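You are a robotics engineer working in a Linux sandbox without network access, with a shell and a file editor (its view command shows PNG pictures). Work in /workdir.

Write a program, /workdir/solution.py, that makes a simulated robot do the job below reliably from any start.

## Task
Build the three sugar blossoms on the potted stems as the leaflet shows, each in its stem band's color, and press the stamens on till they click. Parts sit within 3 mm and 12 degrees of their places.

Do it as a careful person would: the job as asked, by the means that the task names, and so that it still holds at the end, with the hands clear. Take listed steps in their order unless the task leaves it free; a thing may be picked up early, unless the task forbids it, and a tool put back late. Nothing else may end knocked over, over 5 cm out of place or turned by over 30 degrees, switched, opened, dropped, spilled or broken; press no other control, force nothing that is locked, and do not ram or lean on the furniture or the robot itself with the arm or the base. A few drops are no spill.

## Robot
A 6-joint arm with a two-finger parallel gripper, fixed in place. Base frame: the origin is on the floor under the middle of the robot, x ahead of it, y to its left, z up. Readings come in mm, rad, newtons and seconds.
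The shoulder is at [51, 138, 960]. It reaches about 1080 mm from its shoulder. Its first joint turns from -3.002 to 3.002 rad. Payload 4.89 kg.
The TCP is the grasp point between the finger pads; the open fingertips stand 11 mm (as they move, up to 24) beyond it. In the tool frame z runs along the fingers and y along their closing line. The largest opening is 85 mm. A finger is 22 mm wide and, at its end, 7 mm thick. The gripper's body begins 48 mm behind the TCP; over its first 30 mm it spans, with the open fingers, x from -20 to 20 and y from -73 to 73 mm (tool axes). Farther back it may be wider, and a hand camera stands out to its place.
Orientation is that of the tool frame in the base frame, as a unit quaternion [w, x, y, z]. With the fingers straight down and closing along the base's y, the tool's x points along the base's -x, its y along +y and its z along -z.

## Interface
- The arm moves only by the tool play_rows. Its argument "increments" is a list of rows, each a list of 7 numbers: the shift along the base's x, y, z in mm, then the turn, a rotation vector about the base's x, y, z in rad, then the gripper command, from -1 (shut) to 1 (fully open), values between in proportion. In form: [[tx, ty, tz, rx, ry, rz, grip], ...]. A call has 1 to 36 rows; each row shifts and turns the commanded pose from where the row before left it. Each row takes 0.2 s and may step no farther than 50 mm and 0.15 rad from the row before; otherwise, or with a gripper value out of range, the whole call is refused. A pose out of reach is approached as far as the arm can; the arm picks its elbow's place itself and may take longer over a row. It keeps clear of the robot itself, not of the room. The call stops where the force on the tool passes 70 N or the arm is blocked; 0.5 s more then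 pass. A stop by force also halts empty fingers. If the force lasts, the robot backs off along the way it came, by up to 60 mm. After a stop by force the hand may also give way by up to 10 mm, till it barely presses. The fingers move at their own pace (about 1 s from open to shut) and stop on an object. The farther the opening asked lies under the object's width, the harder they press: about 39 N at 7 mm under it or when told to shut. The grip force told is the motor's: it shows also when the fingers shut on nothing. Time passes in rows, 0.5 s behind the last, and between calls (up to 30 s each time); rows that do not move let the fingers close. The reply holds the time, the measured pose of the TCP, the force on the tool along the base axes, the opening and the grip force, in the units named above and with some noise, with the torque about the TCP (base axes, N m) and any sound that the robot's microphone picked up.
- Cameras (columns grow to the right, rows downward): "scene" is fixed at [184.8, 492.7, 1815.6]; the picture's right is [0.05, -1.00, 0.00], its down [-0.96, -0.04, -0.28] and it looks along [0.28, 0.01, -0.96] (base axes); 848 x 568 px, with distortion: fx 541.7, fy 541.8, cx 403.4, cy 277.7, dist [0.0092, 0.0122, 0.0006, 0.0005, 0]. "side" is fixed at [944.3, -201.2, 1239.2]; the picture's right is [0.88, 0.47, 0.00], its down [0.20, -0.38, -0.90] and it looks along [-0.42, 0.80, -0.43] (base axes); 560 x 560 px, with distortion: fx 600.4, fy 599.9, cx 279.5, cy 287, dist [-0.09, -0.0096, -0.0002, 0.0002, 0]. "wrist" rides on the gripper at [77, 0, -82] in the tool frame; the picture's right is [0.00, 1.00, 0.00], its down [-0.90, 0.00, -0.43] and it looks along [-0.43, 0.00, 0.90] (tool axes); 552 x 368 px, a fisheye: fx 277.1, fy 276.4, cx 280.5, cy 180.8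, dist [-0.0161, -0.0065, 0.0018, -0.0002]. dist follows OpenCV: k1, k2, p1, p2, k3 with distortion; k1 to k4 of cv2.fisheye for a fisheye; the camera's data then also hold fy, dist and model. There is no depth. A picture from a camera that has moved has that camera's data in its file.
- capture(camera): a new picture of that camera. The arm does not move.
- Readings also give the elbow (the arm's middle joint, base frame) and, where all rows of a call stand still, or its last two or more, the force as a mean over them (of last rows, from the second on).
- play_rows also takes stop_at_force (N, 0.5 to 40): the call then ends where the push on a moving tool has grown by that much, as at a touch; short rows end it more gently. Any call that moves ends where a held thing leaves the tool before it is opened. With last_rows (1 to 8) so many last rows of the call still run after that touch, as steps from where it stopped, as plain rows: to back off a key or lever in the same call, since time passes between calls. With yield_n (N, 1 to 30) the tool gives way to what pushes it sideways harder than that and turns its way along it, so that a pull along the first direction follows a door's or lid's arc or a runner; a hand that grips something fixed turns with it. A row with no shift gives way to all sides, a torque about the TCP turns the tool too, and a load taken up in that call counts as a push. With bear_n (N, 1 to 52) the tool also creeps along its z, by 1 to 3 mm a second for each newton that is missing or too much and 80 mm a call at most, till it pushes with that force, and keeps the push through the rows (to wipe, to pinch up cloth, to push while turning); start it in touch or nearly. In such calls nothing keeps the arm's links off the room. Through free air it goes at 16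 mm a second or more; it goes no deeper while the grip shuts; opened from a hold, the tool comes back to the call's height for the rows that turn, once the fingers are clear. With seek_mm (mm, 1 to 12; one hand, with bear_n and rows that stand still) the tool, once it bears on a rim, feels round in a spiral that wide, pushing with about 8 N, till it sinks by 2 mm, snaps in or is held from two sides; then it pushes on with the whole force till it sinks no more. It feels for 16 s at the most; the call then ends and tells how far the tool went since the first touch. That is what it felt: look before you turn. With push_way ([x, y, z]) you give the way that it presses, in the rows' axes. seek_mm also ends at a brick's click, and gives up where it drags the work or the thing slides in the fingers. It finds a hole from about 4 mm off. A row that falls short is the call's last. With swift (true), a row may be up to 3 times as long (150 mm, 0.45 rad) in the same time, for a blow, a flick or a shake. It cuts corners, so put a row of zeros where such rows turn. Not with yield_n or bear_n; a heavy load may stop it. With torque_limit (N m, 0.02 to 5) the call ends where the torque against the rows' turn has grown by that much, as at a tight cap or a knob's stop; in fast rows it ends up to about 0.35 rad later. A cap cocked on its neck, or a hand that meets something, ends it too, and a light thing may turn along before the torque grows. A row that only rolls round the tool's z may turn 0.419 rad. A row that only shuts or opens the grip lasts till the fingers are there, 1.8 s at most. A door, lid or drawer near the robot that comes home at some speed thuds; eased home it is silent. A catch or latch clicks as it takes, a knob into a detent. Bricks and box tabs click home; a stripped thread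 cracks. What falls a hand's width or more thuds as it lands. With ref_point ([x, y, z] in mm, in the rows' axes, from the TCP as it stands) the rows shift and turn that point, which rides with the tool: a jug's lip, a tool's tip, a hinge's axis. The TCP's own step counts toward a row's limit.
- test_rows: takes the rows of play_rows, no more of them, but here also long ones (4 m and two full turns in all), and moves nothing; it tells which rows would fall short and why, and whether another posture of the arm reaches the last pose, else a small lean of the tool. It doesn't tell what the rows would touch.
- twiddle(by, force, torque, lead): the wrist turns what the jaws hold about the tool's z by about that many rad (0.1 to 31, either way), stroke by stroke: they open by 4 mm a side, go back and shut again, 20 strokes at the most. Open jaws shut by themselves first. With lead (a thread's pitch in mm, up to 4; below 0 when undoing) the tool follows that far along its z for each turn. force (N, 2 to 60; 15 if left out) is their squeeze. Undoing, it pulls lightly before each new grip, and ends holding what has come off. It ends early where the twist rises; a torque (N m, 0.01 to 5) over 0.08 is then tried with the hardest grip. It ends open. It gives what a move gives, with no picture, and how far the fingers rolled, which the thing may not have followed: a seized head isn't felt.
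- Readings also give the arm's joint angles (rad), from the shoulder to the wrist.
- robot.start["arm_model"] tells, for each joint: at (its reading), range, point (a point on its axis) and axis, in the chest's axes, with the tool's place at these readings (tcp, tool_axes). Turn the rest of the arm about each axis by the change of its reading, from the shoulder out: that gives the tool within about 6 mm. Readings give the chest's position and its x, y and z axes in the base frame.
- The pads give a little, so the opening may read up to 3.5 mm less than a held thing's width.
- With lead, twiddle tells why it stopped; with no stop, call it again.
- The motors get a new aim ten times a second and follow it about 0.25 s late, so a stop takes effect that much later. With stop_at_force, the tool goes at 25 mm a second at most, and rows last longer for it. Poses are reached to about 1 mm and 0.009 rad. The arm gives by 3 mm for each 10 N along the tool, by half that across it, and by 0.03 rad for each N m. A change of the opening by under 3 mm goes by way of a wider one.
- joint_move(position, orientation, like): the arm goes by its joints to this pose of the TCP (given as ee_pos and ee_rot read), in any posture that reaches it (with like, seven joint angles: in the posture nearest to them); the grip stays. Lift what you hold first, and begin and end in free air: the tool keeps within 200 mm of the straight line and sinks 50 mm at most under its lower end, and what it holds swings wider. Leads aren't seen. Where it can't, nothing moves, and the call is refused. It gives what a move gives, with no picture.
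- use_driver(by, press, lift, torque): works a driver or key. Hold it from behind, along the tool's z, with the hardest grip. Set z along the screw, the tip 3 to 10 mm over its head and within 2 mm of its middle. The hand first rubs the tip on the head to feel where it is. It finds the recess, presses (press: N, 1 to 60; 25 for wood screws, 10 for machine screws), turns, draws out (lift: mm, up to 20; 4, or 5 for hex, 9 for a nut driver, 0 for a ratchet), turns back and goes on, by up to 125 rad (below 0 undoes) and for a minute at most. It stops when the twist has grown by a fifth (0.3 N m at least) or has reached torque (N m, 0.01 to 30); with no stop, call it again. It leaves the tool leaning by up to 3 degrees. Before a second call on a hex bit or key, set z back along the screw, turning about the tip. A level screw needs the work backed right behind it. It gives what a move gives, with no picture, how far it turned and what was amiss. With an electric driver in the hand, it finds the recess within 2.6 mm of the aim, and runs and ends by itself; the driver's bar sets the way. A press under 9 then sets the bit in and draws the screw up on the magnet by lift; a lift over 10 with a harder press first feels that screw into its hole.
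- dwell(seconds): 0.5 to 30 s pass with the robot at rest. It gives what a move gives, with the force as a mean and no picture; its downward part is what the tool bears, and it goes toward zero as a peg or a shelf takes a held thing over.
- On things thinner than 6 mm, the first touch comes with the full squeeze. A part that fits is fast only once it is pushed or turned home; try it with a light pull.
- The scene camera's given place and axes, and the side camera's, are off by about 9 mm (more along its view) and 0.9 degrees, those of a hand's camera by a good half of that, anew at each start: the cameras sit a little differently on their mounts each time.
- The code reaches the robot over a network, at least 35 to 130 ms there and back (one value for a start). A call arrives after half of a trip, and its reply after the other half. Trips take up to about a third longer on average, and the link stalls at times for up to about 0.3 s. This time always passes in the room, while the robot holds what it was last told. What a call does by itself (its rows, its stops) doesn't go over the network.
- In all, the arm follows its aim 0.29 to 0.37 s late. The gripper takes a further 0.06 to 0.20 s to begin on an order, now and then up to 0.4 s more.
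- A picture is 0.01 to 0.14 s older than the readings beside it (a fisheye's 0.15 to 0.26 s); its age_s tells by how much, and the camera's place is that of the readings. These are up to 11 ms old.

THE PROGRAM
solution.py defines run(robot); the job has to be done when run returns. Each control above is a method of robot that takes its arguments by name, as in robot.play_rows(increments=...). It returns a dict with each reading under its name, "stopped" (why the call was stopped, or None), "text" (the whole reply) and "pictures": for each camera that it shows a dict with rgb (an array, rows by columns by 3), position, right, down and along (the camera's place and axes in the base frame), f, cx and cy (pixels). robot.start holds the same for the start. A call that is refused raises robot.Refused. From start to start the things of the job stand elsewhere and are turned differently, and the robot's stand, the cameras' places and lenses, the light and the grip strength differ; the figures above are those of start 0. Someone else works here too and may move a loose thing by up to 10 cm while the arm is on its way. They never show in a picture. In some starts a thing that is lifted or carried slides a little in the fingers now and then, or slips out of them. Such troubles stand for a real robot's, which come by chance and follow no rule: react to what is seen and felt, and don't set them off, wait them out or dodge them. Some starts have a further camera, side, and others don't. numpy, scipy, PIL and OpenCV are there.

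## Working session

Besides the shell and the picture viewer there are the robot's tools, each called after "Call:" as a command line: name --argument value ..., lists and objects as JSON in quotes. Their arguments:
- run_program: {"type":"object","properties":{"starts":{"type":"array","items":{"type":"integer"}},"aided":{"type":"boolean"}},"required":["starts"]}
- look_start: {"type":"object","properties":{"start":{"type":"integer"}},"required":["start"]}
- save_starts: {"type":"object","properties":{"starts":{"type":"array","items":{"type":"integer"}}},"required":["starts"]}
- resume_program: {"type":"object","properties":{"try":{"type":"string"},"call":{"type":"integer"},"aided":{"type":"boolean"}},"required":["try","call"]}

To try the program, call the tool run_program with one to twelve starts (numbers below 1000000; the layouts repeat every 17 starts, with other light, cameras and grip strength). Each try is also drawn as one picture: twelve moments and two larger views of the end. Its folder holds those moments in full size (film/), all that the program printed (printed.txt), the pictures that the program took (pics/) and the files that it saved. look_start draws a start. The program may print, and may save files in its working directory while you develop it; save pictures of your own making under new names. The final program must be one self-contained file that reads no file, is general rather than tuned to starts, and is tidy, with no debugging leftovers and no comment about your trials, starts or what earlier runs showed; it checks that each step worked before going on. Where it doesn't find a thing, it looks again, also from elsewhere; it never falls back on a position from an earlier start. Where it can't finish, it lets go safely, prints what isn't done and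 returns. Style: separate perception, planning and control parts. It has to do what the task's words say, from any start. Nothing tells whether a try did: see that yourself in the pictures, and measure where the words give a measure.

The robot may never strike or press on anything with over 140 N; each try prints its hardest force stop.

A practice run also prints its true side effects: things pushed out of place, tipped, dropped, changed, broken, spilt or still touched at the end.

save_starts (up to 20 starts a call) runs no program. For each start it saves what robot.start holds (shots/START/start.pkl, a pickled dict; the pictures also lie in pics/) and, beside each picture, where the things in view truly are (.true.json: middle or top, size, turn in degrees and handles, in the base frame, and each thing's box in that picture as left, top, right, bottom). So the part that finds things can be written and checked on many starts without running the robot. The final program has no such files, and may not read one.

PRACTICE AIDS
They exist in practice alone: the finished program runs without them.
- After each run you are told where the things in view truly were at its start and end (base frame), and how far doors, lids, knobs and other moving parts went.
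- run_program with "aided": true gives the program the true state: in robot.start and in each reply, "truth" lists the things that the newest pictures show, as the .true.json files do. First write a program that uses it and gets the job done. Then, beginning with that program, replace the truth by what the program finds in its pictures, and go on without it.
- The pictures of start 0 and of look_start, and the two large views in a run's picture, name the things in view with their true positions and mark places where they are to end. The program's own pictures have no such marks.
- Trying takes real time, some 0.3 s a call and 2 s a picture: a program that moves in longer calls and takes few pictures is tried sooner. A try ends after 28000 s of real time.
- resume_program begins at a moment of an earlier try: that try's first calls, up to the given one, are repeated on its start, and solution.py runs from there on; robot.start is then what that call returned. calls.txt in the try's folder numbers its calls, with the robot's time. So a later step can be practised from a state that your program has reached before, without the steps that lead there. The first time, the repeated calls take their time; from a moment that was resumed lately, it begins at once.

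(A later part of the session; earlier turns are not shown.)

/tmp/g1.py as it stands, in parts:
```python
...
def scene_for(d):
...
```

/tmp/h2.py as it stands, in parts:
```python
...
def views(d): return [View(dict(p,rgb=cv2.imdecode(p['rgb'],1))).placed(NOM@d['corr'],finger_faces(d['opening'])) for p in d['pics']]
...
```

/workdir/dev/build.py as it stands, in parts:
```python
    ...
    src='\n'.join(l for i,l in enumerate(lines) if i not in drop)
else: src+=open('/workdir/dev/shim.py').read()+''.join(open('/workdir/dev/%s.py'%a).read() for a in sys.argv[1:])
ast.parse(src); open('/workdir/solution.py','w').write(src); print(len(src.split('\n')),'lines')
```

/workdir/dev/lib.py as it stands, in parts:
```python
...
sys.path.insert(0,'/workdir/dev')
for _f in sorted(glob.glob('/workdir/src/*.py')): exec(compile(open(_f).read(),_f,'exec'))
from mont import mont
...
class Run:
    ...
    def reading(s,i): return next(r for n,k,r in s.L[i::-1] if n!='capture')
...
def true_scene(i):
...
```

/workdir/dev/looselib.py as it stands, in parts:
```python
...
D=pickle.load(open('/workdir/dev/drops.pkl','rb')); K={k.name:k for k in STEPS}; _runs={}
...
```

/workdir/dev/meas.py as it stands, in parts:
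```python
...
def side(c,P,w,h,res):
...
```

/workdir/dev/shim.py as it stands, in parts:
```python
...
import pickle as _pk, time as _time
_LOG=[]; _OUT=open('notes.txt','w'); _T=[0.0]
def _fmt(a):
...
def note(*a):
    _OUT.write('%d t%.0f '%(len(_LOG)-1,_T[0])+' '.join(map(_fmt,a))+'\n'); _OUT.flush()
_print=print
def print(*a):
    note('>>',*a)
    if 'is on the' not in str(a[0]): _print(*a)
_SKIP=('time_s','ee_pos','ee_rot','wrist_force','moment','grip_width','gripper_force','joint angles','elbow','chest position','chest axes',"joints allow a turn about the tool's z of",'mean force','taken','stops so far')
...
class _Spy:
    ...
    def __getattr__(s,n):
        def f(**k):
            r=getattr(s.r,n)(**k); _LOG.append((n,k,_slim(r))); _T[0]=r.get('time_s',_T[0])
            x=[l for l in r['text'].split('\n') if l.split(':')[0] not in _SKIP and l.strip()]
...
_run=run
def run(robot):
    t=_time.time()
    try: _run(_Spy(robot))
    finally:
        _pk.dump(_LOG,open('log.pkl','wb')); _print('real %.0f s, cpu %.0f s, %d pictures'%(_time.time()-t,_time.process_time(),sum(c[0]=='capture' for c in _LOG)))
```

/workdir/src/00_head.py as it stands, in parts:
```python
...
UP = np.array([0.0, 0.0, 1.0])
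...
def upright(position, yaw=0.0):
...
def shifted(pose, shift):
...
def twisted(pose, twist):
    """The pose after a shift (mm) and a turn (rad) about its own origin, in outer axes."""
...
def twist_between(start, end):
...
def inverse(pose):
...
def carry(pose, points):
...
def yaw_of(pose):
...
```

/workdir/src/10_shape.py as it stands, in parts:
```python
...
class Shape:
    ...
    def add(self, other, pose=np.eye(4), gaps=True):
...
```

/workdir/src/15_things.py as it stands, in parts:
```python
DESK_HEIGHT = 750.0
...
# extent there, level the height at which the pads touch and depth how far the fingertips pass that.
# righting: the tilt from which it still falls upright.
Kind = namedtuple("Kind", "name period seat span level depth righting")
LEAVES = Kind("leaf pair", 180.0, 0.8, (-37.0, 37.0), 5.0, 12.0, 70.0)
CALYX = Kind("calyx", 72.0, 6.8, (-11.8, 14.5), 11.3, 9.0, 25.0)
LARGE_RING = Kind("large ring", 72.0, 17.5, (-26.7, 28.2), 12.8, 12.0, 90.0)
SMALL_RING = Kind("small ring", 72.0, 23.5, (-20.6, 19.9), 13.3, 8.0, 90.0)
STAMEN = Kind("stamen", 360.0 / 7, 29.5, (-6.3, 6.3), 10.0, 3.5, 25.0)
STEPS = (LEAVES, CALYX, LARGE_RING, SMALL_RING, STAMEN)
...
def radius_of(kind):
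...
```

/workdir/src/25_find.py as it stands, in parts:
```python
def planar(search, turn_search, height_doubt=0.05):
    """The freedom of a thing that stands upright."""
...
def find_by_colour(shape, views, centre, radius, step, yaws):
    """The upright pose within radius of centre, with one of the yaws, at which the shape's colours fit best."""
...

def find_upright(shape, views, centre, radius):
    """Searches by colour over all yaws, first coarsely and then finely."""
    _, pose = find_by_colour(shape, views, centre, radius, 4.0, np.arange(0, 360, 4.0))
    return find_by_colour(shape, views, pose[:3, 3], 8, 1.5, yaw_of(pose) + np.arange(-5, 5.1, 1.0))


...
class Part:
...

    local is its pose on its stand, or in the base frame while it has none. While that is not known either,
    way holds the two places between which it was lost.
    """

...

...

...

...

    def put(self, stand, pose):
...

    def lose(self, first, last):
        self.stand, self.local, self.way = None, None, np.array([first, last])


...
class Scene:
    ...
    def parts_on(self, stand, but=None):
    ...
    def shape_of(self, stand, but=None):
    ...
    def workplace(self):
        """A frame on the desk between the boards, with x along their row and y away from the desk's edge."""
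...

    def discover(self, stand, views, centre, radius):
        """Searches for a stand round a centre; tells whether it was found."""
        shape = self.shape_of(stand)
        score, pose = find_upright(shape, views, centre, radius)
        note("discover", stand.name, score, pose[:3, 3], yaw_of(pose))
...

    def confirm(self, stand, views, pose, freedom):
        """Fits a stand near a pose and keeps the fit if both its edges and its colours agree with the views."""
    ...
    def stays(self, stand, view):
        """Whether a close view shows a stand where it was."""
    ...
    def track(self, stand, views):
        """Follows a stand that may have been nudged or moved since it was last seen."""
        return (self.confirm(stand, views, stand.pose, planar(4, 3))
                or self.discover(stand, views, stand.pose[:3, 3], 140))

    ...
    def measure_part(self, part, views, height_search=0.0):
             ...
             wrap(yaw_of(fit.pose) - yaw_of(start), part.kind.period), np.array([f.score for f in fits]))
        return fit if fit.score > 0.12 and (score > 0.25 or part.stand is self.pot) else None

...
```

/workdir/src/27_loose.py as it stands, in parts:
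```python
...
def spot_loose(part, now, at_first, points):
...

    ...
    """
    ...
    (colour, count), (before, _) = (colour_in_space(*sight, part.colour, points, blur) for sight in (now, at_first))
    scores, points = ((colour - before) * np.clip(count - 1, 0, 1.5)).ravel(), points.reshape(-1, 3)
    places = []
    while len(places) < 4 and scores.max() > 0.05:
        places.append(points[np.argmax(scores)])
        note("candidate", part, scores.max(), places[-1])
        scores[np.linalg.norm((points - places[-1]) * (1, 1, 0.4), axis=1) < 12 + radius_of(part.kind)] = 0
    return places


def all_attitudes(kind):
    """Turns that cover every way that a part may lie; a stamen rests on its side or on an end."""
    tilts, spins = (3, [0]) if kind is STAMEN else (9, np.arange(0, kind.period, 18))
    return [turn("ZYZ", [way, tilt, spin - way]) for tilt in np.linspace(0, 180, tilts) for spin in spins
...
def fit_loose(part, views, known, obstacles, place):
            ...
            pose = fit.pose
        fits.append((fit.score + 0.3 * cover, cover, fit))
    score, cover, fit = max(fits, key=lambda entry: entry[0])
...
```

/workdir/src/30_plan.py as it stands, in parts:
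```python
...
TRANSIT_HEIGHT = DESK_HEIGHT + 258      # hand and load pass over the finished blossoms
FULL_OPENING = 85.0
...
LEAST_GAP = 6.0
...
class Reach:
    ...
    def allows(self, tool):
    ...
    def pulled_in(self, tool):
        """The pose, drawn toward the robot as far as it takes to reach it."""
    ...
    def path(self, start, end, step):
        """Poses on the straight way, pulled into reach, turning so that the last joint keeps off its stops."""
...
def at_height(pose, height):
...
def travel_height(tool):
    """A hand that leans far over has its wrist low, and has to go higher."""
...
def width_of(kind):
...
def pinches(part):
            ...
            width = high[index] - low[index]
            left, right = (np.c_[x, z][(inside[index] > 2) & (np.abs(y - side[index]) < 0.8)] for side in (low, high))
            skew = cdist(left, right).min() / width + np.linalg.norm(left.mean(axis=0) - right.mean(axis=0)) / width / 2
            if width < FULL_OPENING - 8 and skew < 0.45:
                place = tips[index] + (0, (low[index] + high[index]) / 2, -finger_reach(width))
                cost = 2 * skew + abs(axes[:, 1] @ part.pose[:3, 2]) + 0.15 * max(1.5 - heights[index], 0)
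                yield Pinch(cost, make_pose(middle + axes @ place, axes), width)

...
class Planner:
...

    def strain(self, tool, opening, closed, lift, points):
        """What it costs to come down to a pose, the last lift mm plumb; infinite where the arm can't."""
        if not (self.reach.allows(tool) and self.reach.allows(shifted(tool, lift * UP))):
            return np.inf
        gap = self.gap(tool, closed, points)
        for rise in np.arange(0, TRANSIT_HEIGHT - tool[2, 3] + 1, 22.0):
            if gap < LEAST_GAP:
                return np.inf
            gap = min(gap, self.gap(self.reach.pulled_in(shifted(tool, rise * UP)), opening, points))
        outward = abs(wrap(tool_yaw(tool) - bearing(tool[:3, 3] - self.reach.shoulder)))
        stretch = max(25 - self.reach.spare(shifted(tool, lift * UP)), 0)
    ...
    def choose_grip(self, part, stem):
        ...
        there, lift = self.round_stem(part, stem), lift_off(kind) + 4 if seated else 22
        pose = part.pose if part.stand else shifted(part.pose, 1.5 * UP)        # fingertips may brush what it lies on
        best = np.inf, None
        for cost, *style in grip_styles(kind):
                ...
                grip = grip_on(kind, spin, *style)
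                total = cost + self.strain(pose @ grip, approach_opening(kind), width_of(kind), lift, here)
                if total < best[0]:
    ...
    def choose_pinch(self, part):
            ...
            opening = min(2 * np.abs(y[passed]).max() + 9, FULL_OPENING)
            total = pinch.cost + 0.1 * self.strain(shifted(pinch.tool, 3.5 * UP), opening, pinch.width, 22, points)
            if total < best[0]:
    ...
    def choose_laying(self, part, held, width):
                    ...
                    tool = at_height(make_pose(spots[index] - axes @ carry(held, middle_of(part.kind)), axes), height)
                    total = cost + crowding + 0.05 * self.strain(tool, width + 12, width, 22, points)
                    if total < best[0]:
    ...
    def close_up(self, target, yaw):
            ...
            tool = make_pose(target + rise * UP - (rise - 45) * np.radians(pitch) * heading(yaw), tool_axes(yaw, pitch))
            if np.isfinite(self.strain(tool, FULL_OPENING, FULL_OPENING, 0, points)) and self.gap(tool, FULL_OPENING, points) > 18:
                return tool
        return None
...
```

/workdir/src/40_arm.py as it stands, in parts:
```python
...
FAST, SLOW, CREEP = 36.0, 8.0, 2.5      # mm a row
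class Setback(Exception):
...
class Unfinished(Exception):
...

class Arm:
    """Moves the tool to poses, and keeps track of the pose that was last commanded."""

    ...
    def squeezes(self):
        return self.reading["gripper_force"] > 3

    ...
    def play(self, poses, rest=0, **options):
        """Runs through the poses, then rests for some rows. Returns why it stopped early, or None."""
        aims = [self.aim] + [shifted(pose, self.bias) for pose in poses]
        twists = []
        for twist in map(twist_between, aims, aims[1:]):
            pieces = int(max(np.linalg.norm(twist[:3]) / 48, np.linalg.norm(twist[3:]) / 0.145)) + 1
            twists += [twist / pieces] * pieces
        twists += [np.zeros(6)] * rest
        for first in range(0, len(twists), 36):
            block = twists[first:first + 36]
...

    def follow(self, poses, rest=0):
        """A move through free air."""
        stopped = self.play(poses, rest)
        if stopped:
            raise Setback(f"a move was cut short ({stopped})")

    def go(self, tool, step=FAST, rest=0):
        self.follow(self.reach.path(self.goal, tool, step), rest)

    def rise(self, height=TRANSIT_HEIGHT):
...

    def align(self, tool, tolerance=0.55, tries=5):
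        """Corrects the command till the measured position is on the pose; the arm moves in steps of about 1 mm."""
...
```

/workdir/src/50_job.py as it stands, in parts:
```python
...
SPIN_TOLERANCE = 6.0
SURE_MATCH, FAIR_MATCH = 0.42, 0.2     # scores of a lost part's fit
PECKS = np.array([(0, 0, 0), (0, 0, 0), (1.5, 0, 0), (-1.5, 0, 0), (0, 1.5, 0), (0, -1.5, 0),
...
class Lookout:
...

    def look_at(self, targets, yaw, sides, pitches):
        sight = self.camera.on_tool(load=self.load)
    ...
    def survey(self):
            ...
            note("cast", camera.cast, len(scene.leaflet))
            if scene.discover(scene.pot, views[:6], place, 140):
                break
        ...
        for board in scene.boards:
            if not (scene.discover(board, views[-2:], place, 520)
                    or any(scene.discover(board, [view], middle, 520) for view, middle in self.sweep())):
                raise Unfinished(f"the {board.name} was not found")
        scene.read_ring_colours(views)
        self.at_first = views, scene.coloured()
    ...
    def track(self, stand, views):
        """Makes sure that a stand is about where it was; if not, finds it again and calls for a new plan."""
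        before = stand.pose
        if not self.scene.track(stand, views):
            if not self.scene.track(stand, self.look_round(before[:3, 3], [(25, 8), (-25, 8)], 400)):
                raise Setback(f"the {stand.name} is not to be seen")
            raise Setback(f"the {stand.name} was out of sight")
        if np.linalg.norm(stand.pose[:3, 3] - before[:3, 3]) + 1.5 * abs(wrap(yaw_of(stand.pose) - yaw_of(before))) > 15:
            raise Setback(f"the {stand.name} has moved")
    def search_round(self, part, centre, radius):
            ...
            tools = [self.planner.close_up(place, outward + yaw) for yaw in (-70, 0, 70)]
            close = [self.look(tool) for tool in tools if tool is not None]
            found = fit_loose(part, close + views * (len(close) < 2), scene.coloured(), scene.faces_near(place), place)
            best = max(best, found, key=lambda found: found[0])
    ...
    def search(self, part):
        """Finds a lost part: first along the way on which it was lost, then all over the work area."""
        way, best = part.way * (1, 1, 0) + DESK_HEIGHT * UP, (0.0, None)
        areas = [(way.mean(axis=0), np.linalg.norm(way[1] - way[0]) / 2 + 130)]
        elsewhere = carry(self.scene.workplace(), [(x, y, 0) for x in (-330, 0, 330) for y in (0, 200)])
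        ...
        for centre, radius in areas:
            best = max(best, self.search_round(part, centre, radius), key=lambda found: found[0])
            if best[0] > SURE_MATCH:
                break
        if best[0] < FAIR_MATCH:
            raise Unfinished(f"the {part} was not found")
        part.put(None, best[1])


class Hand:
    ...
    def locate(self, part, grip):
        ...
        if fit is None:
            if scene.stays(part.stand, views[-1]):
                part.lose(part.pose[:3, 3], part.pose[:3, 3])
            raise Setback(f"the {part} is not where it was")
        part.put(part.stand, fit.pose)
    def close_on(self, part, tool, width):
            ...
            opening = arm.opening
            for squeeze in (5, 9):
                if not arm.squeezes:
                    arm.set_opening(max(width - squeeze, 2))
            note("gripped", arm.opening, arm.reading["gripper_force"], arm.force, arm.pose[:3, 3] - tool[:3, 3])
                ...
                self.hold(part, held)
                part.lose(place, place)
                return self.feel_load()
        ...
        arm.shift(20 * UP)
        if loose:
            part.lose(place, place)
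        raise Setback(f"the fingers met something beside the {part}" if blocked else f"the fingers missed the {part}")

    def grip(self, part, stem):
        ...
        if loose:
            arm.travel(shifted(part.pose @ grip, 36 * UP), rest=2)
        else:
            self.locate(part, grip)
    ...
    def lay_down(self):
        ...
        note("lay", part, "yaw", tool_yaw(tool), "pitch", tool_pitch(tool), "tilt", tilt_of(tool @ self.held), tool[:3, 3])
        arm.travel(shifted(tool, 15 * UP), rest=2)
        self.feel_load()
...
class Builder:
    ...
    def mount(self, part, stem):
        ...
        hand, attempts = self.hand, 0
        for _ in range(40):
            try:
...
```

```bash
cd /workdir; cp -r src /tmp/src_v3; python - <<'E'
import re
def sub(f,a,b,n=1):
    s=open('src/'+f).read(); assert s.count(a)==n,(f,a,s.count(a)); open('src/'+f,'w').write(s.replace(a,b))
# --- kinds
sub('15_things.py','''# righting: the tilt from which it still falls upright.
Kind = namedtuple("Kind", "name period seat span level depth righting")''','''# righting: the tilt from which it still falls upright; faintest: the least edge score at which it counts as seen.
Kind = namedtuple("Kind", "name period seat span level depth righting faintest")''')
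sub('15_things.py','12.0, 70.0)','12.0, 70.0, 0.28)')
sub('15_things.py','9.0, 25.0)','9.0, 25.0, 0.17)')
sub('15_things.py','12.0, 90.0)','12.0, 90.0, 0.17)')
sub('15_things.py','8.0, 90.0)','8.0, 90.0, 0.12)')
sub('15_things.py','3.5, 25.0)','3.5, 25.0, 0.13)')
sub('25_find.py','fit.score > 0.12 and (score','fit.score > part.kind.faintest and (score')
# --- tracking
sub('25_find.py','''def find_upright(shape, views, centre, radius):
    """Searches by colour over all yaws, first coarsely and then finely."""
    _, pose = find_by_colour(shape, views, centre, radius, 4.0, np.arange(0, 360, 4.0))''','''def find_upright(shape, views, guess, radius, spin):
    """Searches by colour within radius and spin of a guess, first coarsely and then finely."""
    _, pose = find_by_colour(shape, views, guess[:3, 3], radius, 4.0, yaw_of(guess) + np.arange(-spin, spin, 4.0))''')
sub('25_find.py','''    def discover(self, stand, views, centre, radius):
        """Searches for a stand round a centre; tells whether it was found."""
        shape = self.shape_of(stand)
        score, pose = find_upright(shape, views, centre, radius)''','''    def discover(self, stand, views, guess, radius, spin=180):
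        """Searches for a stand round a guess; tells whether it was found."""
        score, pose = find_upright(self.shape_of(stand), views, guess, radius, spin)''')
sub('25_find.py','''        """Follows a stand that may have been nudged or moved since it was last seen."""
        return (self.confirm(stand, views, stand.pose, planar(4, 3))
                or self.discover(stand, views, stand.pose[:3, 3], 140))''','''        """Follows a stand that may have been nudged or moved. A board is known by the parts that are left on it."""
        if self.confirm(stand, views, stand.pose, planar(4, 3)):
            return True
        if stand is self.pot:
            return self.discover(stand, views, stand.pose, 140)
        return len(self.parts_on(stand)) > 1 and self.discover(stand, views, stand.pose, 140, spin=72)''')
sub('50_job.py','views[:6], place, 140)','views[:6], upright(place), 140)')
sub('50_job.py','''            if not (scene.discover(board, views[-2:], place, 520)
                    or any(scene.discover(board, [view], middle, 520) for view, middle in self.sweep())):
                raise Unfinished(f"the {board.name} was not found")
''','''            if not (scene.discover(board, views[6:8], upright(place), 520)
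                    or any(scene.discover(board, [view], upright(middle), 520) for view, middle in self.sweep())):
                raise Unfinished(f"the {board.name} was not found")
        for board in reversed(scene.boards):
            views += self.look_round(carry(board.pose, (0, 60, 0)), [(-35, 5), (35, 5)], 380)
            scene.track(board, views[-2:])
''')
sub('50_job.py','''        """Makes sure that a stand is about where it was; if not, finds it again and calls for a new plan."""
        before = stand.pose
        if not self.scene.track(stand, views):
            if not self.scene.track(stand, self.look_round(before[:3, 3], [(25, 8), (-25, 8)], 400)):
                raise Setback(f"the {stand.name} is not to be seen")
            raise Setback(f"the {stand.name} was out of sight")
''','''        """Follows a stand, from elsewhere if need be, and calls for a new plan if it has moved."""
        scene, before = self.scene, stand.pose
        seen = scene.track(stand, views) or scene.track(stand, self.look_round(before[:3, 3], [(25, 8), (-25, 8)], 400))
        if not seen and stand is scene.pot:
            raise Setback("the pot is not to be seen")
''')
sub('50_job.py','''            if scene.stays(part.stand, views[-1]):
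                part.lose(part.pose[:3, 3], part.pose[:3, 3])
''','''            part.lose(part.pose[:3, 3])
''')
sub('25_find.py','''    def lose(self, first, last):
        self.stand, self.local, self.way = None, None, np.array([first, last])''','''    def lose(self, *way):
        self.stand, self.local, self.way = None, None, np.array(way)''')
sub('25_find.py','way holds the two places between which it was lost.','way holds the place at which it was lost, or the ends of that stretch.')
sub('50_job.py','part.lose(part.pose[:3, 3], part.pose[:3, 3])','part.lose(part.pose[:3, 3])')
sub('50_job.py','''        if loose:
            part.lose(place, place)
''','''        part.lose(place)
''')
sub('50_job.py','part.lose(place, place)','part.lose(place)',2)
sub('50_job.py','for squeeze in (5, 9):','for squeeze in (5, 9, 16):')
sub('50_job.py','max(width - squeeze, 2)','max(width - squeeze, 1)')
sub('50_job.py','for _ in range(40):','for _ in range(MOST_ROUNDS):')
# --- search
sub('50_job.py','SURE_MATCH, FAIR_MATCH = 0.42, 0.2     # scores of a lost part\'s fit','MOST_ROUNDS = 18\nSURE_MATCH, FAIR_MATCH = 0.45, 0.24     # scores of a lost part\'s fit')
sub('50_job.py','''            close = [self.look(tool) for tool in tools if tool is not None]
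''','''            close = [self.look_low(tool) for tool in tools if tool is not None]
''')
sub('50_job.py','''    def look_at(self, targets''','''    def look_low(self, tool):
        self.arm.feel_down(tool)
        return self.look()

    def look_at(self, targets''')
sub('50_job.py','''        way, best = part.way * (1, 1, 0) + DESK_HEIGHT * UP, (0.0, None)
        areas = [(way.mean(axis=0), np.linalg.norm(way[1] - way[0]) / 2 + 130)]''','''        way = part.way * (1, 1, 0) + DESK_HEIGHT * UP
        areas = [(way.mean(axis=0), np.linalg.norm(way[-1] - way[0]) / 2 + 130)]''')
sub('50_job.py','''            best = max(best, self.search_round(part, centre, radius), key=lambda found: found[0])
            if best[0] > SURE_MATCH:
                break
        if best[0] < FAIR_MATCH:
            raise Unfinished(f"the {part} was not found")
        part.put(None, best[1])
''','''            score, pose = self.search_round(part, centre, radius)
            if score > FAIR_MATCH:
                return part.put(None, pose)
        raise Unfinished(f"the {part} was not found")
''')
sub('27_loose.py','''    scores, points = ((colour - before) * np.clip(count - 1, 0, 1.5)).ravel(), points.reshape(-1, 3)
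    places = []
    while len(places) < 4 and scores.max() > 0.05:
        places.append(points[np.argmax(scores)])
        note("candidate", part, scores.max(), places[-1])
        scores[np.linalg.norm((points - places[-1]) * (1, 1, 0.4), axis=1) < 12 + radius_of(part.kind)] = 0
    return places
''','''    scores, points = ((colour - before) * np.clip(count - 1, 0, 1.5)).ravel(), points.reshape(-1, 3)
    places, least = [], 0.05
    while len(places) < 4 and scores.max() > least:
        peak = np.argmax(scores)
        distances = np.linalg.norm((points - points[peak]) * (1, 1, 0.4), axis=1)
        note("candidate", part, scores.max(), points[peak], colour.flat[peak], before.ravel()[distances < 20].max())
        if before.ravel()[distances < 20].max() < 0.6 * colour.flat[peak]:
            places.append(points[peak])
            least = max(least, scores[peak] / 4)
        scores[distances < 12 + radius_of(part.kind)] = 0
    return places
''')
sub('27_loose.py','fits.append((fit.score + 0.3 * cover, cover, fit))','fits.append((fit.score + min(0.3 * cover, fit.score), cover, fit))')
sub('50_job.py','''            arm.travel(shifted(part.pose @ grip, 36 * UP), rest=2)
        else:''','''            arm.feel_down(shifted(part.pose @ grip, 36 * UP))
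        else:''')
sub('50_job.py','arm.travel(shifted(tool, 15 * UP), rest=2)','arm.feel_down(shifted(tool, 15 * UP))')
# --- arm
sub('40_arm.py','''        aims = [self.aim] + [shifted(pose, self.bias) for pose in poses]
        twists = []
        for twist in map(twist_between, aims, aims[1:]):
            pieces = int(max(np.linalg.norm(twist[:3]) / 48, np.linalg.norm(twist[3:]) / 0.145)) + 1
            twists += [twist / pieces] * pieces
        twists += [np.zeros(6)] * rest
''','''        twists = list(row_twists(self.aim, [shifted(pose, self.bias) for pose in poses])) + [np.zeros(6)] * rest
''')
sub('40_arm.py','''class Arm:
''','''def row_twists(aim, poses):
    """Steps through the poses, short enough for a row each and rounded as the robot takes them."""
    for pose in poses:
        whole = twist_between(aim, pose)
        for left in range(int(max(np.linalg.norm(whole[:3]) / 48, np.linalg.norm(whole[3:]) / 0.145)) + 1, 0, -1):
            twist = twist_between(aim, pose) / left
            twist = np.r_[twist[:3].round(1), twist[3:].round(4)]
            aim = twisted(aim, twist)
            yield twist


class Arm:
''')
sub('40_arm.py','return self.reading["gripper_force"] > 3','return self.reading["gripper_force"] > 3 and self.opening > 2')
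sub('40_arm.py','''    def follow(self, poses, rest=0):
        """A move through free air."""
        stopped = self.play(poses, rest)
        if stopped:
            raise Setback(f"a move was cut short ({stopped})")

    def go(self, tool, step=FAST, rest=0):
        self.follow(self.reach.path(self.goal, tool, step), rest)
''','''    def follow(self, poses, rest=0, **options):
        """A move through free air."""
        stopped = self.play(poses, rest, **options)
        if stopped or np.linalg.norm(self.force) > 8:
            raise Setback(f"a move was hindered ({stopped or 'the hand bears on something'})")

    def go(self, tool, step=FAST, rest=0, **options):
        self.follow(self.reach.path(self.goal, tool, step), rest, **options)
''')
sub('40_arm.py','''    def align(self''','''    def feel_down(self, tool):
        """As travel, but comes down slowly and stops at a touch."""
        self.travel(at_height(tool, max(travel_height(tool), tool[2, 3])))
        self.go(tool, SLOW, rest=2, stop_at_force=5)

    def align(self''')
# --- planning
sub('30_plan.py','''    def strain(self, tool, opening, closed, lift, points):
        """What it costs to come down to a pose, the last lift mm plumb; infinite where the arm can't."""
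        if not (self.reach.allows(tool) and self.reach.allows(shifted(tool, lift * UP))):
            return np.inf
        gap = self.gap(tool, closed, points)
        for rise in np.arange(0, TRANSIT_HEIGHT - tool[2, 3] + 1, 22.0):
            if gap < LEAST_GAP:
                return np.inf
            gap = min(gap, self.gap(self.reach.pulled_in(shifted(tool, rise * UP)), opening, points))
''','''    def passage(self, tool, opening, points):
        """The least gap on the way down to a pose."""
        gap = self.gap(tool, opening, points)
        points = points[np.linalg.norm(points[:, :2] - tool[:2, 3], axis=1) < 300]
        for height in np.arange(tool[2, 3] + 9, TRANSIT_HEIGHT, 9.0):
            points = points[points[:, 2] > height - 60]
            if gap < LEAST_GAP or not len(points):
                break
            gap = min(gap, self.gap(self.reach.pulled_in(at_height(tool, height)), opening, points))
        return gap

    def strain(self, tool, opening, closed, lift, points, berth=0):
        """What it costs to come down to a pose, the last lift mm plumb; infinite where the arm can't.

        berth is the further distance to keep from tall things.
        """
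        if not (self.reach.allows(tool) and self.reach.allows(shifted(tool, lift * UP))):
            return np.inf
        gap = self.gap(tool, closed, points)
        if gap >= LEAST_GAP:
            gap = min(gap, self.passage(tool, opening, points))
        if gap >= LEAST_GAP and berth:
            gap = min(gap, self.passage(tool, opening, points[points[:, 2] > DESK_HEIGHT + 48]) - berth)
''')
sub('30_plan.py','width_of(kind), lift, here)','width_of(kind), lift, here, berth)')
sub('30_plan.py','''        pose = part.pose if part.stand else shifted(part.pose, 1.5 * UP)        # fingertips may brush what it lies on
''','''        berth = 0 if part.stand else 3
        pose = part.pose if part.stand else shifted(part.pose, 1.5 * UP)        # fingertips may brush what it lies on
''')
sub('30_plan.py','opening, pinch.width, 22, points)','opening, pinch.width, 22, points, 3)')
sub('30_plan.py','width + 12, width, 22, points)','width + 12, width, 22, points, 10)')
sub('30_plan.py','''            if np.isfinite(self.strain(tool, FULL_OPENING, FULL_OPENING, 0, points)) and self.gap(tool, FULL_OPENING, points) > 18:
''','''            if self.reach.allows(tool) and self.passage(tool, FULL_OPENING, points) > 20:
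''')
sub('30_plan.py','''            left, right = (np.c_[x, z][(inside[index] > 2) & (np.abs(y - side[index]) < 0.8)] for side in (low, high))
''','''            touches = [(inside[index] > 2) & (np.abs(y - side[index]) < 0.8) for side in (low, high)]
            left, right = (np.c_[x, z][touch] for touch in touches)
''')
sub('30_plan.py','''                cost = 2 * skew + abs(axes[:, 1] @ part.pose[:3, 2]) + 0.15 * max(1.5 - heights[index], 0)
''','''                overlap = min(inside[index, touch].max() for touch in touches)
                cost = (2 * skew + abs(axes[:, 1] @ part.pose[:3, 2]) + 0.3 * max(5 - overlap, 0)
                        + 0.35 * max(-heights[index], 0))
''')
E
python - <<'E'
s=open('/workdir/dev/shim.py').read()
s=s.replace("""    if 'is on the' not in str(a[0]): _print(*a)""","""    t=re.sub(r'\\(.*','',str(a[0]))
    if 'is on the' not in t and 'not in the hand' not in t and 'blossom is built' not in t and t not in _SAID: _SAID.add(t); _print(str(a[0])[:130])""").replace("_print=print","_print=print; _SAID=set()")
s=s.replace("            r=getattr(s.r,n)(**k)","            if len(_LOG)>_MAX[0]: raise KeyboardInterrupt\n            r=getattr(s.r,n)(**k)").replace("_T=[0.0]","_T=[0.0]; _MAX=[1800]")
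s=s.replace("    try: _run(_Spy(robot))\n","    try: _run(_Spy(robot))\n    except KeyboardInterrupt: _print('DEV ABORT')\n")
open('/workdir/dev/shim.py','w').write(s)
s=open('/workdir/dev/x_inject.py').read().split('_print0=print')[0]; open('/workdir/dev/x_inject.py','w').write(s)
E
python dev/build.py; cat dev/planeval.py
```

```text
2045 lines
exec(open('/workdir/dev/lib.py').read())
costs=[]
def note(*a): costs.append(a[1])
def play(sc,R,order=(0,2,1)):
    P=Planner(sc,R); out=[]; rng=np.random.default_rng(1)
    for kind in STEPS:
        for stem in order:
            c=[p for p in sc.parts if p.kind is kind and p.stand is not sc.pot]; part=c[rng.integers(len(c))]
            g=P.choose_grip(part,stem)
            if g is None: out.append('%s%d:NONE'%(kind.name[:2],stem)); part.put(sc.pot,sc.seat(kind,stem)); continue
            pitch=np.degrees(np.arcsin(np.clip(-g[2,0],-1,1)))
            part.local=None; _,sp,rise=P.choose_placing(part,stem,inverse(g)); lean=np.degrees(np.arcsin(g[2,1]))
            part.put(sc.pot,sc.seat(kind,stem)@upright((0,0,0),sp))
            if abs(pitch)>1 or costs[-1]>3 or rise>3: out.append('%s%d:p%.0f c%.0f'%(kind.name[:2],stem,pitch,costs[-1])+(' r%.0f'%rise if rise>1 else '')+(' l%.0f'%lean if abs(lean)>1 else ''))
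    return out
def leaflet(sc,back=110):
    y=yaw_of(sc.boards[0].pose); T=upright(sc.pot.pose[:3,3]+back*heading(y+90),y)@make_pose(axes=turn('x',60))
    sc.leaflet=carry(T,grid((-210,0,0),(210,300,0),10))
if __name__=='__main__':
  for i in range(17):
    sc,R=true_scene(i); leaflet(sc); t=time.time(); o=play(sc,R); print(i,'%.0fs'%(time.time()-t),' | '.join(o))
```

```bash
cd /workdir; (python dev/planeval.py > /tmp/pe_new.txt 2>&1 &) ; sed "s#/workdir/src/#/tmp/src_v3/#" dev/lib.py > /tmp/lib3.py; sed "s#/workdir/dev/lib.py#/tmp/lib3.py#" dev/planeval.py > /tmp/pe3.py; python /tmp/pe3.py > /tmp/pe_old.txt 2>&1; sleep 100; diff /tmp/pe_old.txt /tmp/pe_new.txt | cut -c1-210
```

```text
2,7c2,7
< 1 7s 
< 2 8s 
< 3 8s la0:p6 c0
< 4 8s la1:p-6 c0
< 5 8s le0:p-12 c15 l7 | le2:p6 c3 | le1:p6 c3 | ca0:p18 c3 | ca1:p6 c1 | la0:p18 c3 | la2:p12 c1 | la1:p6 c0 | sm0:p18 c4 r7 | sm1:p6 c1 r5 | st0:p12 c5 r4 | st1:p6 c2 r3
< 6 7s le2:p12 c10 r13 | ca2:p12 c2 | ca1:p12 c2 | la0:p24 c4 | la2:p12 c1 | sm2:p12 c2 r6 | sm1:p6 c1 r5 | st2:p12 c3 r4
---
> 1 6s 
> 2 7s 
> 3 7s la0:p6 c0
> 4 7s la1:p-6 c0
> 5 7s le0:p-12 c15 l7 | le2:p6 c3 | le1:p6 c3 | ca0:p18 c3 | ca1:p6 c1 | la0:p18 c3 | la2:p12 c1 | la1:p6 c0 | sm0:p18 c4 r7 | sm1:p6 c1 r5 | st0:p12 c5 r4 | st1:p6 c2 r3
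> 6 7s le2:p12 c10 r13 | ca2:p12 c2 | ca1:p6 c2 | la0:p24 c4 | la2:p12 c1 | sm2:p12 c2 r6 | sm1:p6 c1 r5 | st2:p12 c3 r4
9,17c9,17
< 8 7s le1:p-0 c3
< 9 7s 
< 10 7s 
< 11 7s 
< 12 10s le2:p18 c14 r13 | ca2:p12 c2 | la0:p6 c0 | la2:p12 c1 | sm2:p12 c2 r6 | st2:p12 c3 r4
< 13 8s le2:p-12 c8 | ca2:p12 c2 | ca1:p6 c1 | la0:p18 c2 | la2:p12 c1 | la1:p6 c0 | sm2:p12 c2 r6 | st2:p12 c3 r3
< 14 6s le0:p12 c6 | ca0:p12 c2 | la0:p12 c1 | sm0:p12 c2 r6 | st0:p12 c3 r4
< 15 7s le0:p6 c2 | ca0:p6 c1 | la0:p6 c0 | sm0:p6 c1 r5 | st0:p6 c2 r3
< 16 8s 
---
> 8 6s le1:p-0 c3
> 9 6s 
> 10 6s 
> 11 6s 
> 12 7s le2:p18 c14 r13 | ca2:p12 c2 | la0:p6 c0 | la2:p12 c1 | sm2:p12 c2 r6 | st2:p12 c3 r4
> 13 7s le2:p-12 c8 | ca2:p12 c2 | ca1:p6 c1 | la0:p18 c2 | la2:p12 c1 | la1:p6 c0 | sm2:p12 c2 r6 | st2:p12 c3 r3
> 14 5s le0:p12 c6 | ca0:p12 c2 | la0:p12 c1 | sm0:p12 c2 r6 | st0:p12 c3 r4
> 15 5s le0:p6 c2 | ca0:p6 c1 | la0:p6 c0 | sm0:p6 c1 r5 | st0:p6 c2 r3
> 16 7s 
```

```bash
cd /workdir; ls /tmp/loose*.pkl; (timeout 550 python /tmp/g1.py 0 > /tmp/g0.txt 2>&1 &); timeout 550 python /tmp/g1.py 1 > /tmp/g1.txt 2>&1; sleep 20; cat /tmp/g0.txt /tmp/g1.txt | sort -n > /tmp/g.txt; grep -c " grip " /tmp/g.txt; grep -v " grip " /tmp/g.txt | cut -c1-140
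```

```text
/tmp/loose0.pkl
/tmp/loose1.pkl
37
4 large ring tilt 173 z15  PINCH c6.7 n2335 pitch 0 w55 o66 lay c6.3 pitch -72 tilt 102 fall 1 2 3 0s
5 large ring tilt 180 z7  NONE (inf, 746)
10 stamen tilt 90 z15  PINCH c0.6 n5970 pitch -60 w11 o20 lay c0.2 pitch 30 tilt 0 fall 0 1 2 4s
13 leaf pair tilt 2 z12  PINCH c0.8 n1157 pitch 0 w75 o82 lay c0.1 pitch 0 tilt 2 fall 0 6 1 4s
14 calyx tilt 180 z15  PINCH c6.4 n4289 pitch -40 w14 o24 lay c6.3 pitch 30 tilt 110 fall 0 2 3 3s
15 calyx tilt 59 z9  PINCH c0.8 n4472 pitch 10 w27 o36 lay c0.4 pitch -48 tilt 1 fall 0 3 2 3s
22 stamen tilt 90 z15  PINCH c3.3 n5848 pitch 20 w13 o23 lay c2.4 pitch -66 tilt 13 fall 15 1 2 1s
26 calyx tilt 179 z15  PINCH c6.4 n4370 pitch 20 w14 o23 lay c6.5 pitch -48 tilt 111 fall 0 2 2 3s
27 calyx tilt 179 z15  PINCH c6.5 n4377 pitch -50 w14 o25 lay c6.1 pitch 30 tilt 101 fall 0 2 2 2s
28 large ring tilt 130 z18  PINCH c3.8 n6219 pitch 10 w35 o47 lay c2.1 pitch -60 tilt 69 fall 0 2 9 1s
32 stamen tilt 90 z15  PINCH c1.4 n5970 pitch 20 w11 o20 lay c1.0 pitch -66 tilt 4 fall 0 1 2 0s
33 stamen tilt 90 z15  PINCH c1.7 n5945 pitch 30 w11 o21 lay c1.3 pitch -60 tilt 0 fall 10 1 2 3s
34 stamen tilt 90 z15  PINCH c0.9 n5830 pitch 30 w12 o21 lay c0.7 pitch -60 tilt 0 fall 1 1 1 1s
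37 calyx tilt 53 z19  PINCH c1.6 n4855 pitch -20 w19 o28 lay c1.2 pitch -72 tilt 1 fall 1 3 3 1s
38 calyx tilt 170 z17  PINCH c6.7 n3653 pitch 10 w14 o23 lay c6.6 pitch -54 tilt 108 fall 0 3 2 2s
41 small ring tilt 177 z17  PINCH c4.6 n1998 pitch 30 w11 o21 lay c4.0 pitch -72 tilt 81 fall 9 3 1 0s
42 small ring tilt 179 z7  PINCH c4.4 n1719 pitch 20 w10 o21 lay c3.9 pitch -78 tilt 83 fall 2 2 1 0s
43 small ring tilt 179 z16  PINCH c4.3 n1561 pitch 20 w10 o20 lay c3.7 pitch -78 tilt 82 fall 2 2 1 0s
44 stamen tilt 90 z15  PINCH c1.3 n6027 pitch 30 w11 o20 lay c1.2 pitch -54 tilt 6 fall 6 1 2 3s
48 leaf pair tilt 1 z12  PINCH c0.7 n1013 pitch 0 w21 o30 lay c0.5 pitch 0 tilt 1 fall 2 2 1 1s
49 calyx tilt 39 z8  NONE (inf, 6562)
51 large ring tilt 114 z19  NONE (inf, 6431)
53 small ring tilt 1 z7  PINCH c0.5 n15880 pitch 30 w43 o52 lay c1.0 pitch 30 tilt 1 fall 0 4 30 2s
55 stamen tilt 90 z15  PINCH c1.2 n5833 pitch 30 w12 o21 lay c1.4 pitch -60 tilt 0 fall 0 1 2 2s
56 stamen tilt 90 z15  PINCH c1.6 n5879 pitch 20 w12 o21 lay c1.9 pitch -60 tilt 10 fall 0 1 3 1s
57 stamen tilt 90 z15  PINCH c1.1 n5833 pitch 30 w12 o21 lay c1.4 pitch -60 tilt 0 fall 0 1 2 2s
59 leaf pair tilt 14 z7  PINCH c0.9 n1338 pitch 20 w21 o31 lay c0.3 pitch 24 tilt 10 fall 1 6 1 3s
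61 calyx tilt 52 z8  NONE (inf, 5607)
68 stamen tilt 0 z18  PINCH c0.4 n19684 pitch 0 w11 o20 lay c0.1 pitch 0 tilt 0 fall 0 2 31 6s
```

```bash
cd /workdir; cat > /tmp/g2.py <<'E'
exec(open('/tmp/g1.py').read().split("if __name__=='__main__':\n  for j,d")[0])
for j in (5,49,51,61,4,53,59):
    d=D[j]; sc,Re=scene_for(d); print(j,d['run'],d['kind'],d['tilt'],'pot',carry(inverse(sc.pot.pose),d['c']).round(),'work',carry(inverse(sc.workplace()),d['c']).round(),'potw',carry(inverse(sc.workplace()),sc.pot.pose[:3,3]).round(),'dist',np.linalg.norm(d['c'][:2]-Re.shoulder[:2]).round())
print(np.round([np.linalg.norm(d['c'][:2]-true_scene(int(d['run'].split('start')[1]))[0].pot.pose[:2,3]) for d in D]).astype(int))
E
python /tmp/g2.py;  timeout 500 python /tmp/s1.py 0 > /tmp/s0.txt 2>&1 &
cd /workdir; timeout 500 python /tmp/s1.py 1 > /tmp/s1.txt 2>&1; wait; cat /tmp/s0.txt /tmp/s1.txt | cut -c1-250
```

```text
5 013_start0 large ring 180 pot [-113.  -21.    7.] work [-31. 138.   7.] potw [29. 40.  0.] dist 854.0
49 013_start7 calyx 38 pot [-20. -49.   8.] work [74. 43.  8.] potw [23. 58.  0.] dist 798.0
51 013_start7 large ring 30 pot [ -2. 199.  19.] work [-175.   36.   19.] potw [23. 58.  0.] dist 880.0
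61 013_start8 calyx 53 pot [-26.  47.   8.] work [27. 68.  8.] potw [ 14. 120.   0.] dist 701.0
4 013_start0 large ring 173 pot [ -65. -199.   15.] work [-180.   29.   15.] potw [29. 40.  0.] dist 781.0
53 013_start7 small ring 0 pot [-95.  27.   7.] work [  5. -40.   7.] potw [23. 58.  0.] dist 738.0
59 013_start8 leaf pair 14 pot [-128.    8.    7.] work [136.  81.   7.] potw [ 14. 120.   0.] dist 723.0
[218  15 190 226 209 115 168 140 337 249 153 125 238 145 224 215  99 219 314 241  88  77 310 288 229 188 171 192 245 337 273 424 300 230 351 164 269 206 221 212  17 241 109 316 311 226 324 196  81
  53 159 199 189  99 330 209 163 254 187 128 240  54 204 147 240 187 209 284 334]
10 yellow stamen 90 15.0 rank 0 [(0.27, [-2.0, 1.0, -1.0]), (0.22, [369.0, -198.0, 23.0]), (0.17, [249.0, 137.0, -1.0])]
  fit 15 calyx 60 -> 59 score 0.34 [ 0.6 -0.9 -1.7]
21 yellow stamen 4 183.0 rank None [(0.22, [224.0, -296.0, -177.0]), (0.16, [276.0, 28.0, -177.0]), (0.15, [320.0, -60.0, -145.0])]
leaf pair [0.64 0.81 0.81 0.82 0.84 0.87] [0.18 0.19 0.19 0.2  0.2  0.24] [0.04 0.09 0.12 0.23 0.58 0.6 ]
calyx [0.34 0.59 0.68 0.73 0.73 0.73] [0.11 0.24 0.25 0.26 0.26 0.27] [-0.1  -0.09  0.1   0.11  0.11  0.13]
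large ring [0.69 0.69 0.77 0.89] [0.22 0.24 0.31 0.31] [0.03 0.08 0.11 0.13]
small ring [0.58 0.6  0.67 0.68 0.73 0.78 0.79 0.82 0.93] [0.17 0.17 0.18 0.23 0.23 0.23 0.23 0.26 0.27] [0.03 0.03 0.04 0.04 0.04 0.07 0.08 0.08 0.09]
stamen [0.61 0.62 0.66 0.67 0.69 0.7  0.8  0.82] [0 0 0 0 0 0 0 0] [-0.07 -0.07 -0.06 -0.03 -0.01 -0.    0.03  0.23]
  fit 37 calyx 54 -> 53 score 0.23 [-1.3 -0.3 -2.1]
  fit 49 calyx 38 -> 39 score 0.55 [-2.4  1.6  0.8]
  fit 61 calyx 53 -> 52 score 0.43 [-0.3 -0.1 -0.1]
  fit 66 stamen 90 -> 0 score 0.56 [-4.   2.8  4.5]
leaf pair [0.65 0.68 0.7  0.71 0.74 0.76] [0.18 0.18 0.18 0.19 0.2  0.28] [0.06 0.07 0.09 0.12 0.27 0.34]
calyx [0.23 0.43 0.55 0.56 0.62 0.7 ] [0.08 0.19 0.2  0.21 0.24 0.27] [-0.13 -0.11 -0.08  0.08  0.11  0.11]
large ring [0.51 0.58] [0.2  0.23] [0.04 0.06]
small ring [0.51 0.51 0.52 0.53 0.53 0.6  0.61 0.62 0.67] [0.16 0.18 0.2  0.21 0.22 0.22 0.22 0.23 0.25] [0.01 0.02 0.04 0.05 0.05 0.05 0.06 0.06 0.07]
stamen [0.55 0.56 0.56 0.61 0.61 0.66 0.72 0.78 0.84] [0 0 0 0 0 0 0 0 0] [-0.06 -0.06 -0.04 -0.01  0.    0.    0.02  0.05  0.11]
```

```bash
cd /workdir; sed -i 's/SURE_MATCH, FAIR_MATCH = 0.45, 0.24 /SURE_MATCH, FAIR_MATCH = 0.45, 0.2 /' src/50_job.py; python dev/build.py
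```

```text
2045 lines
```

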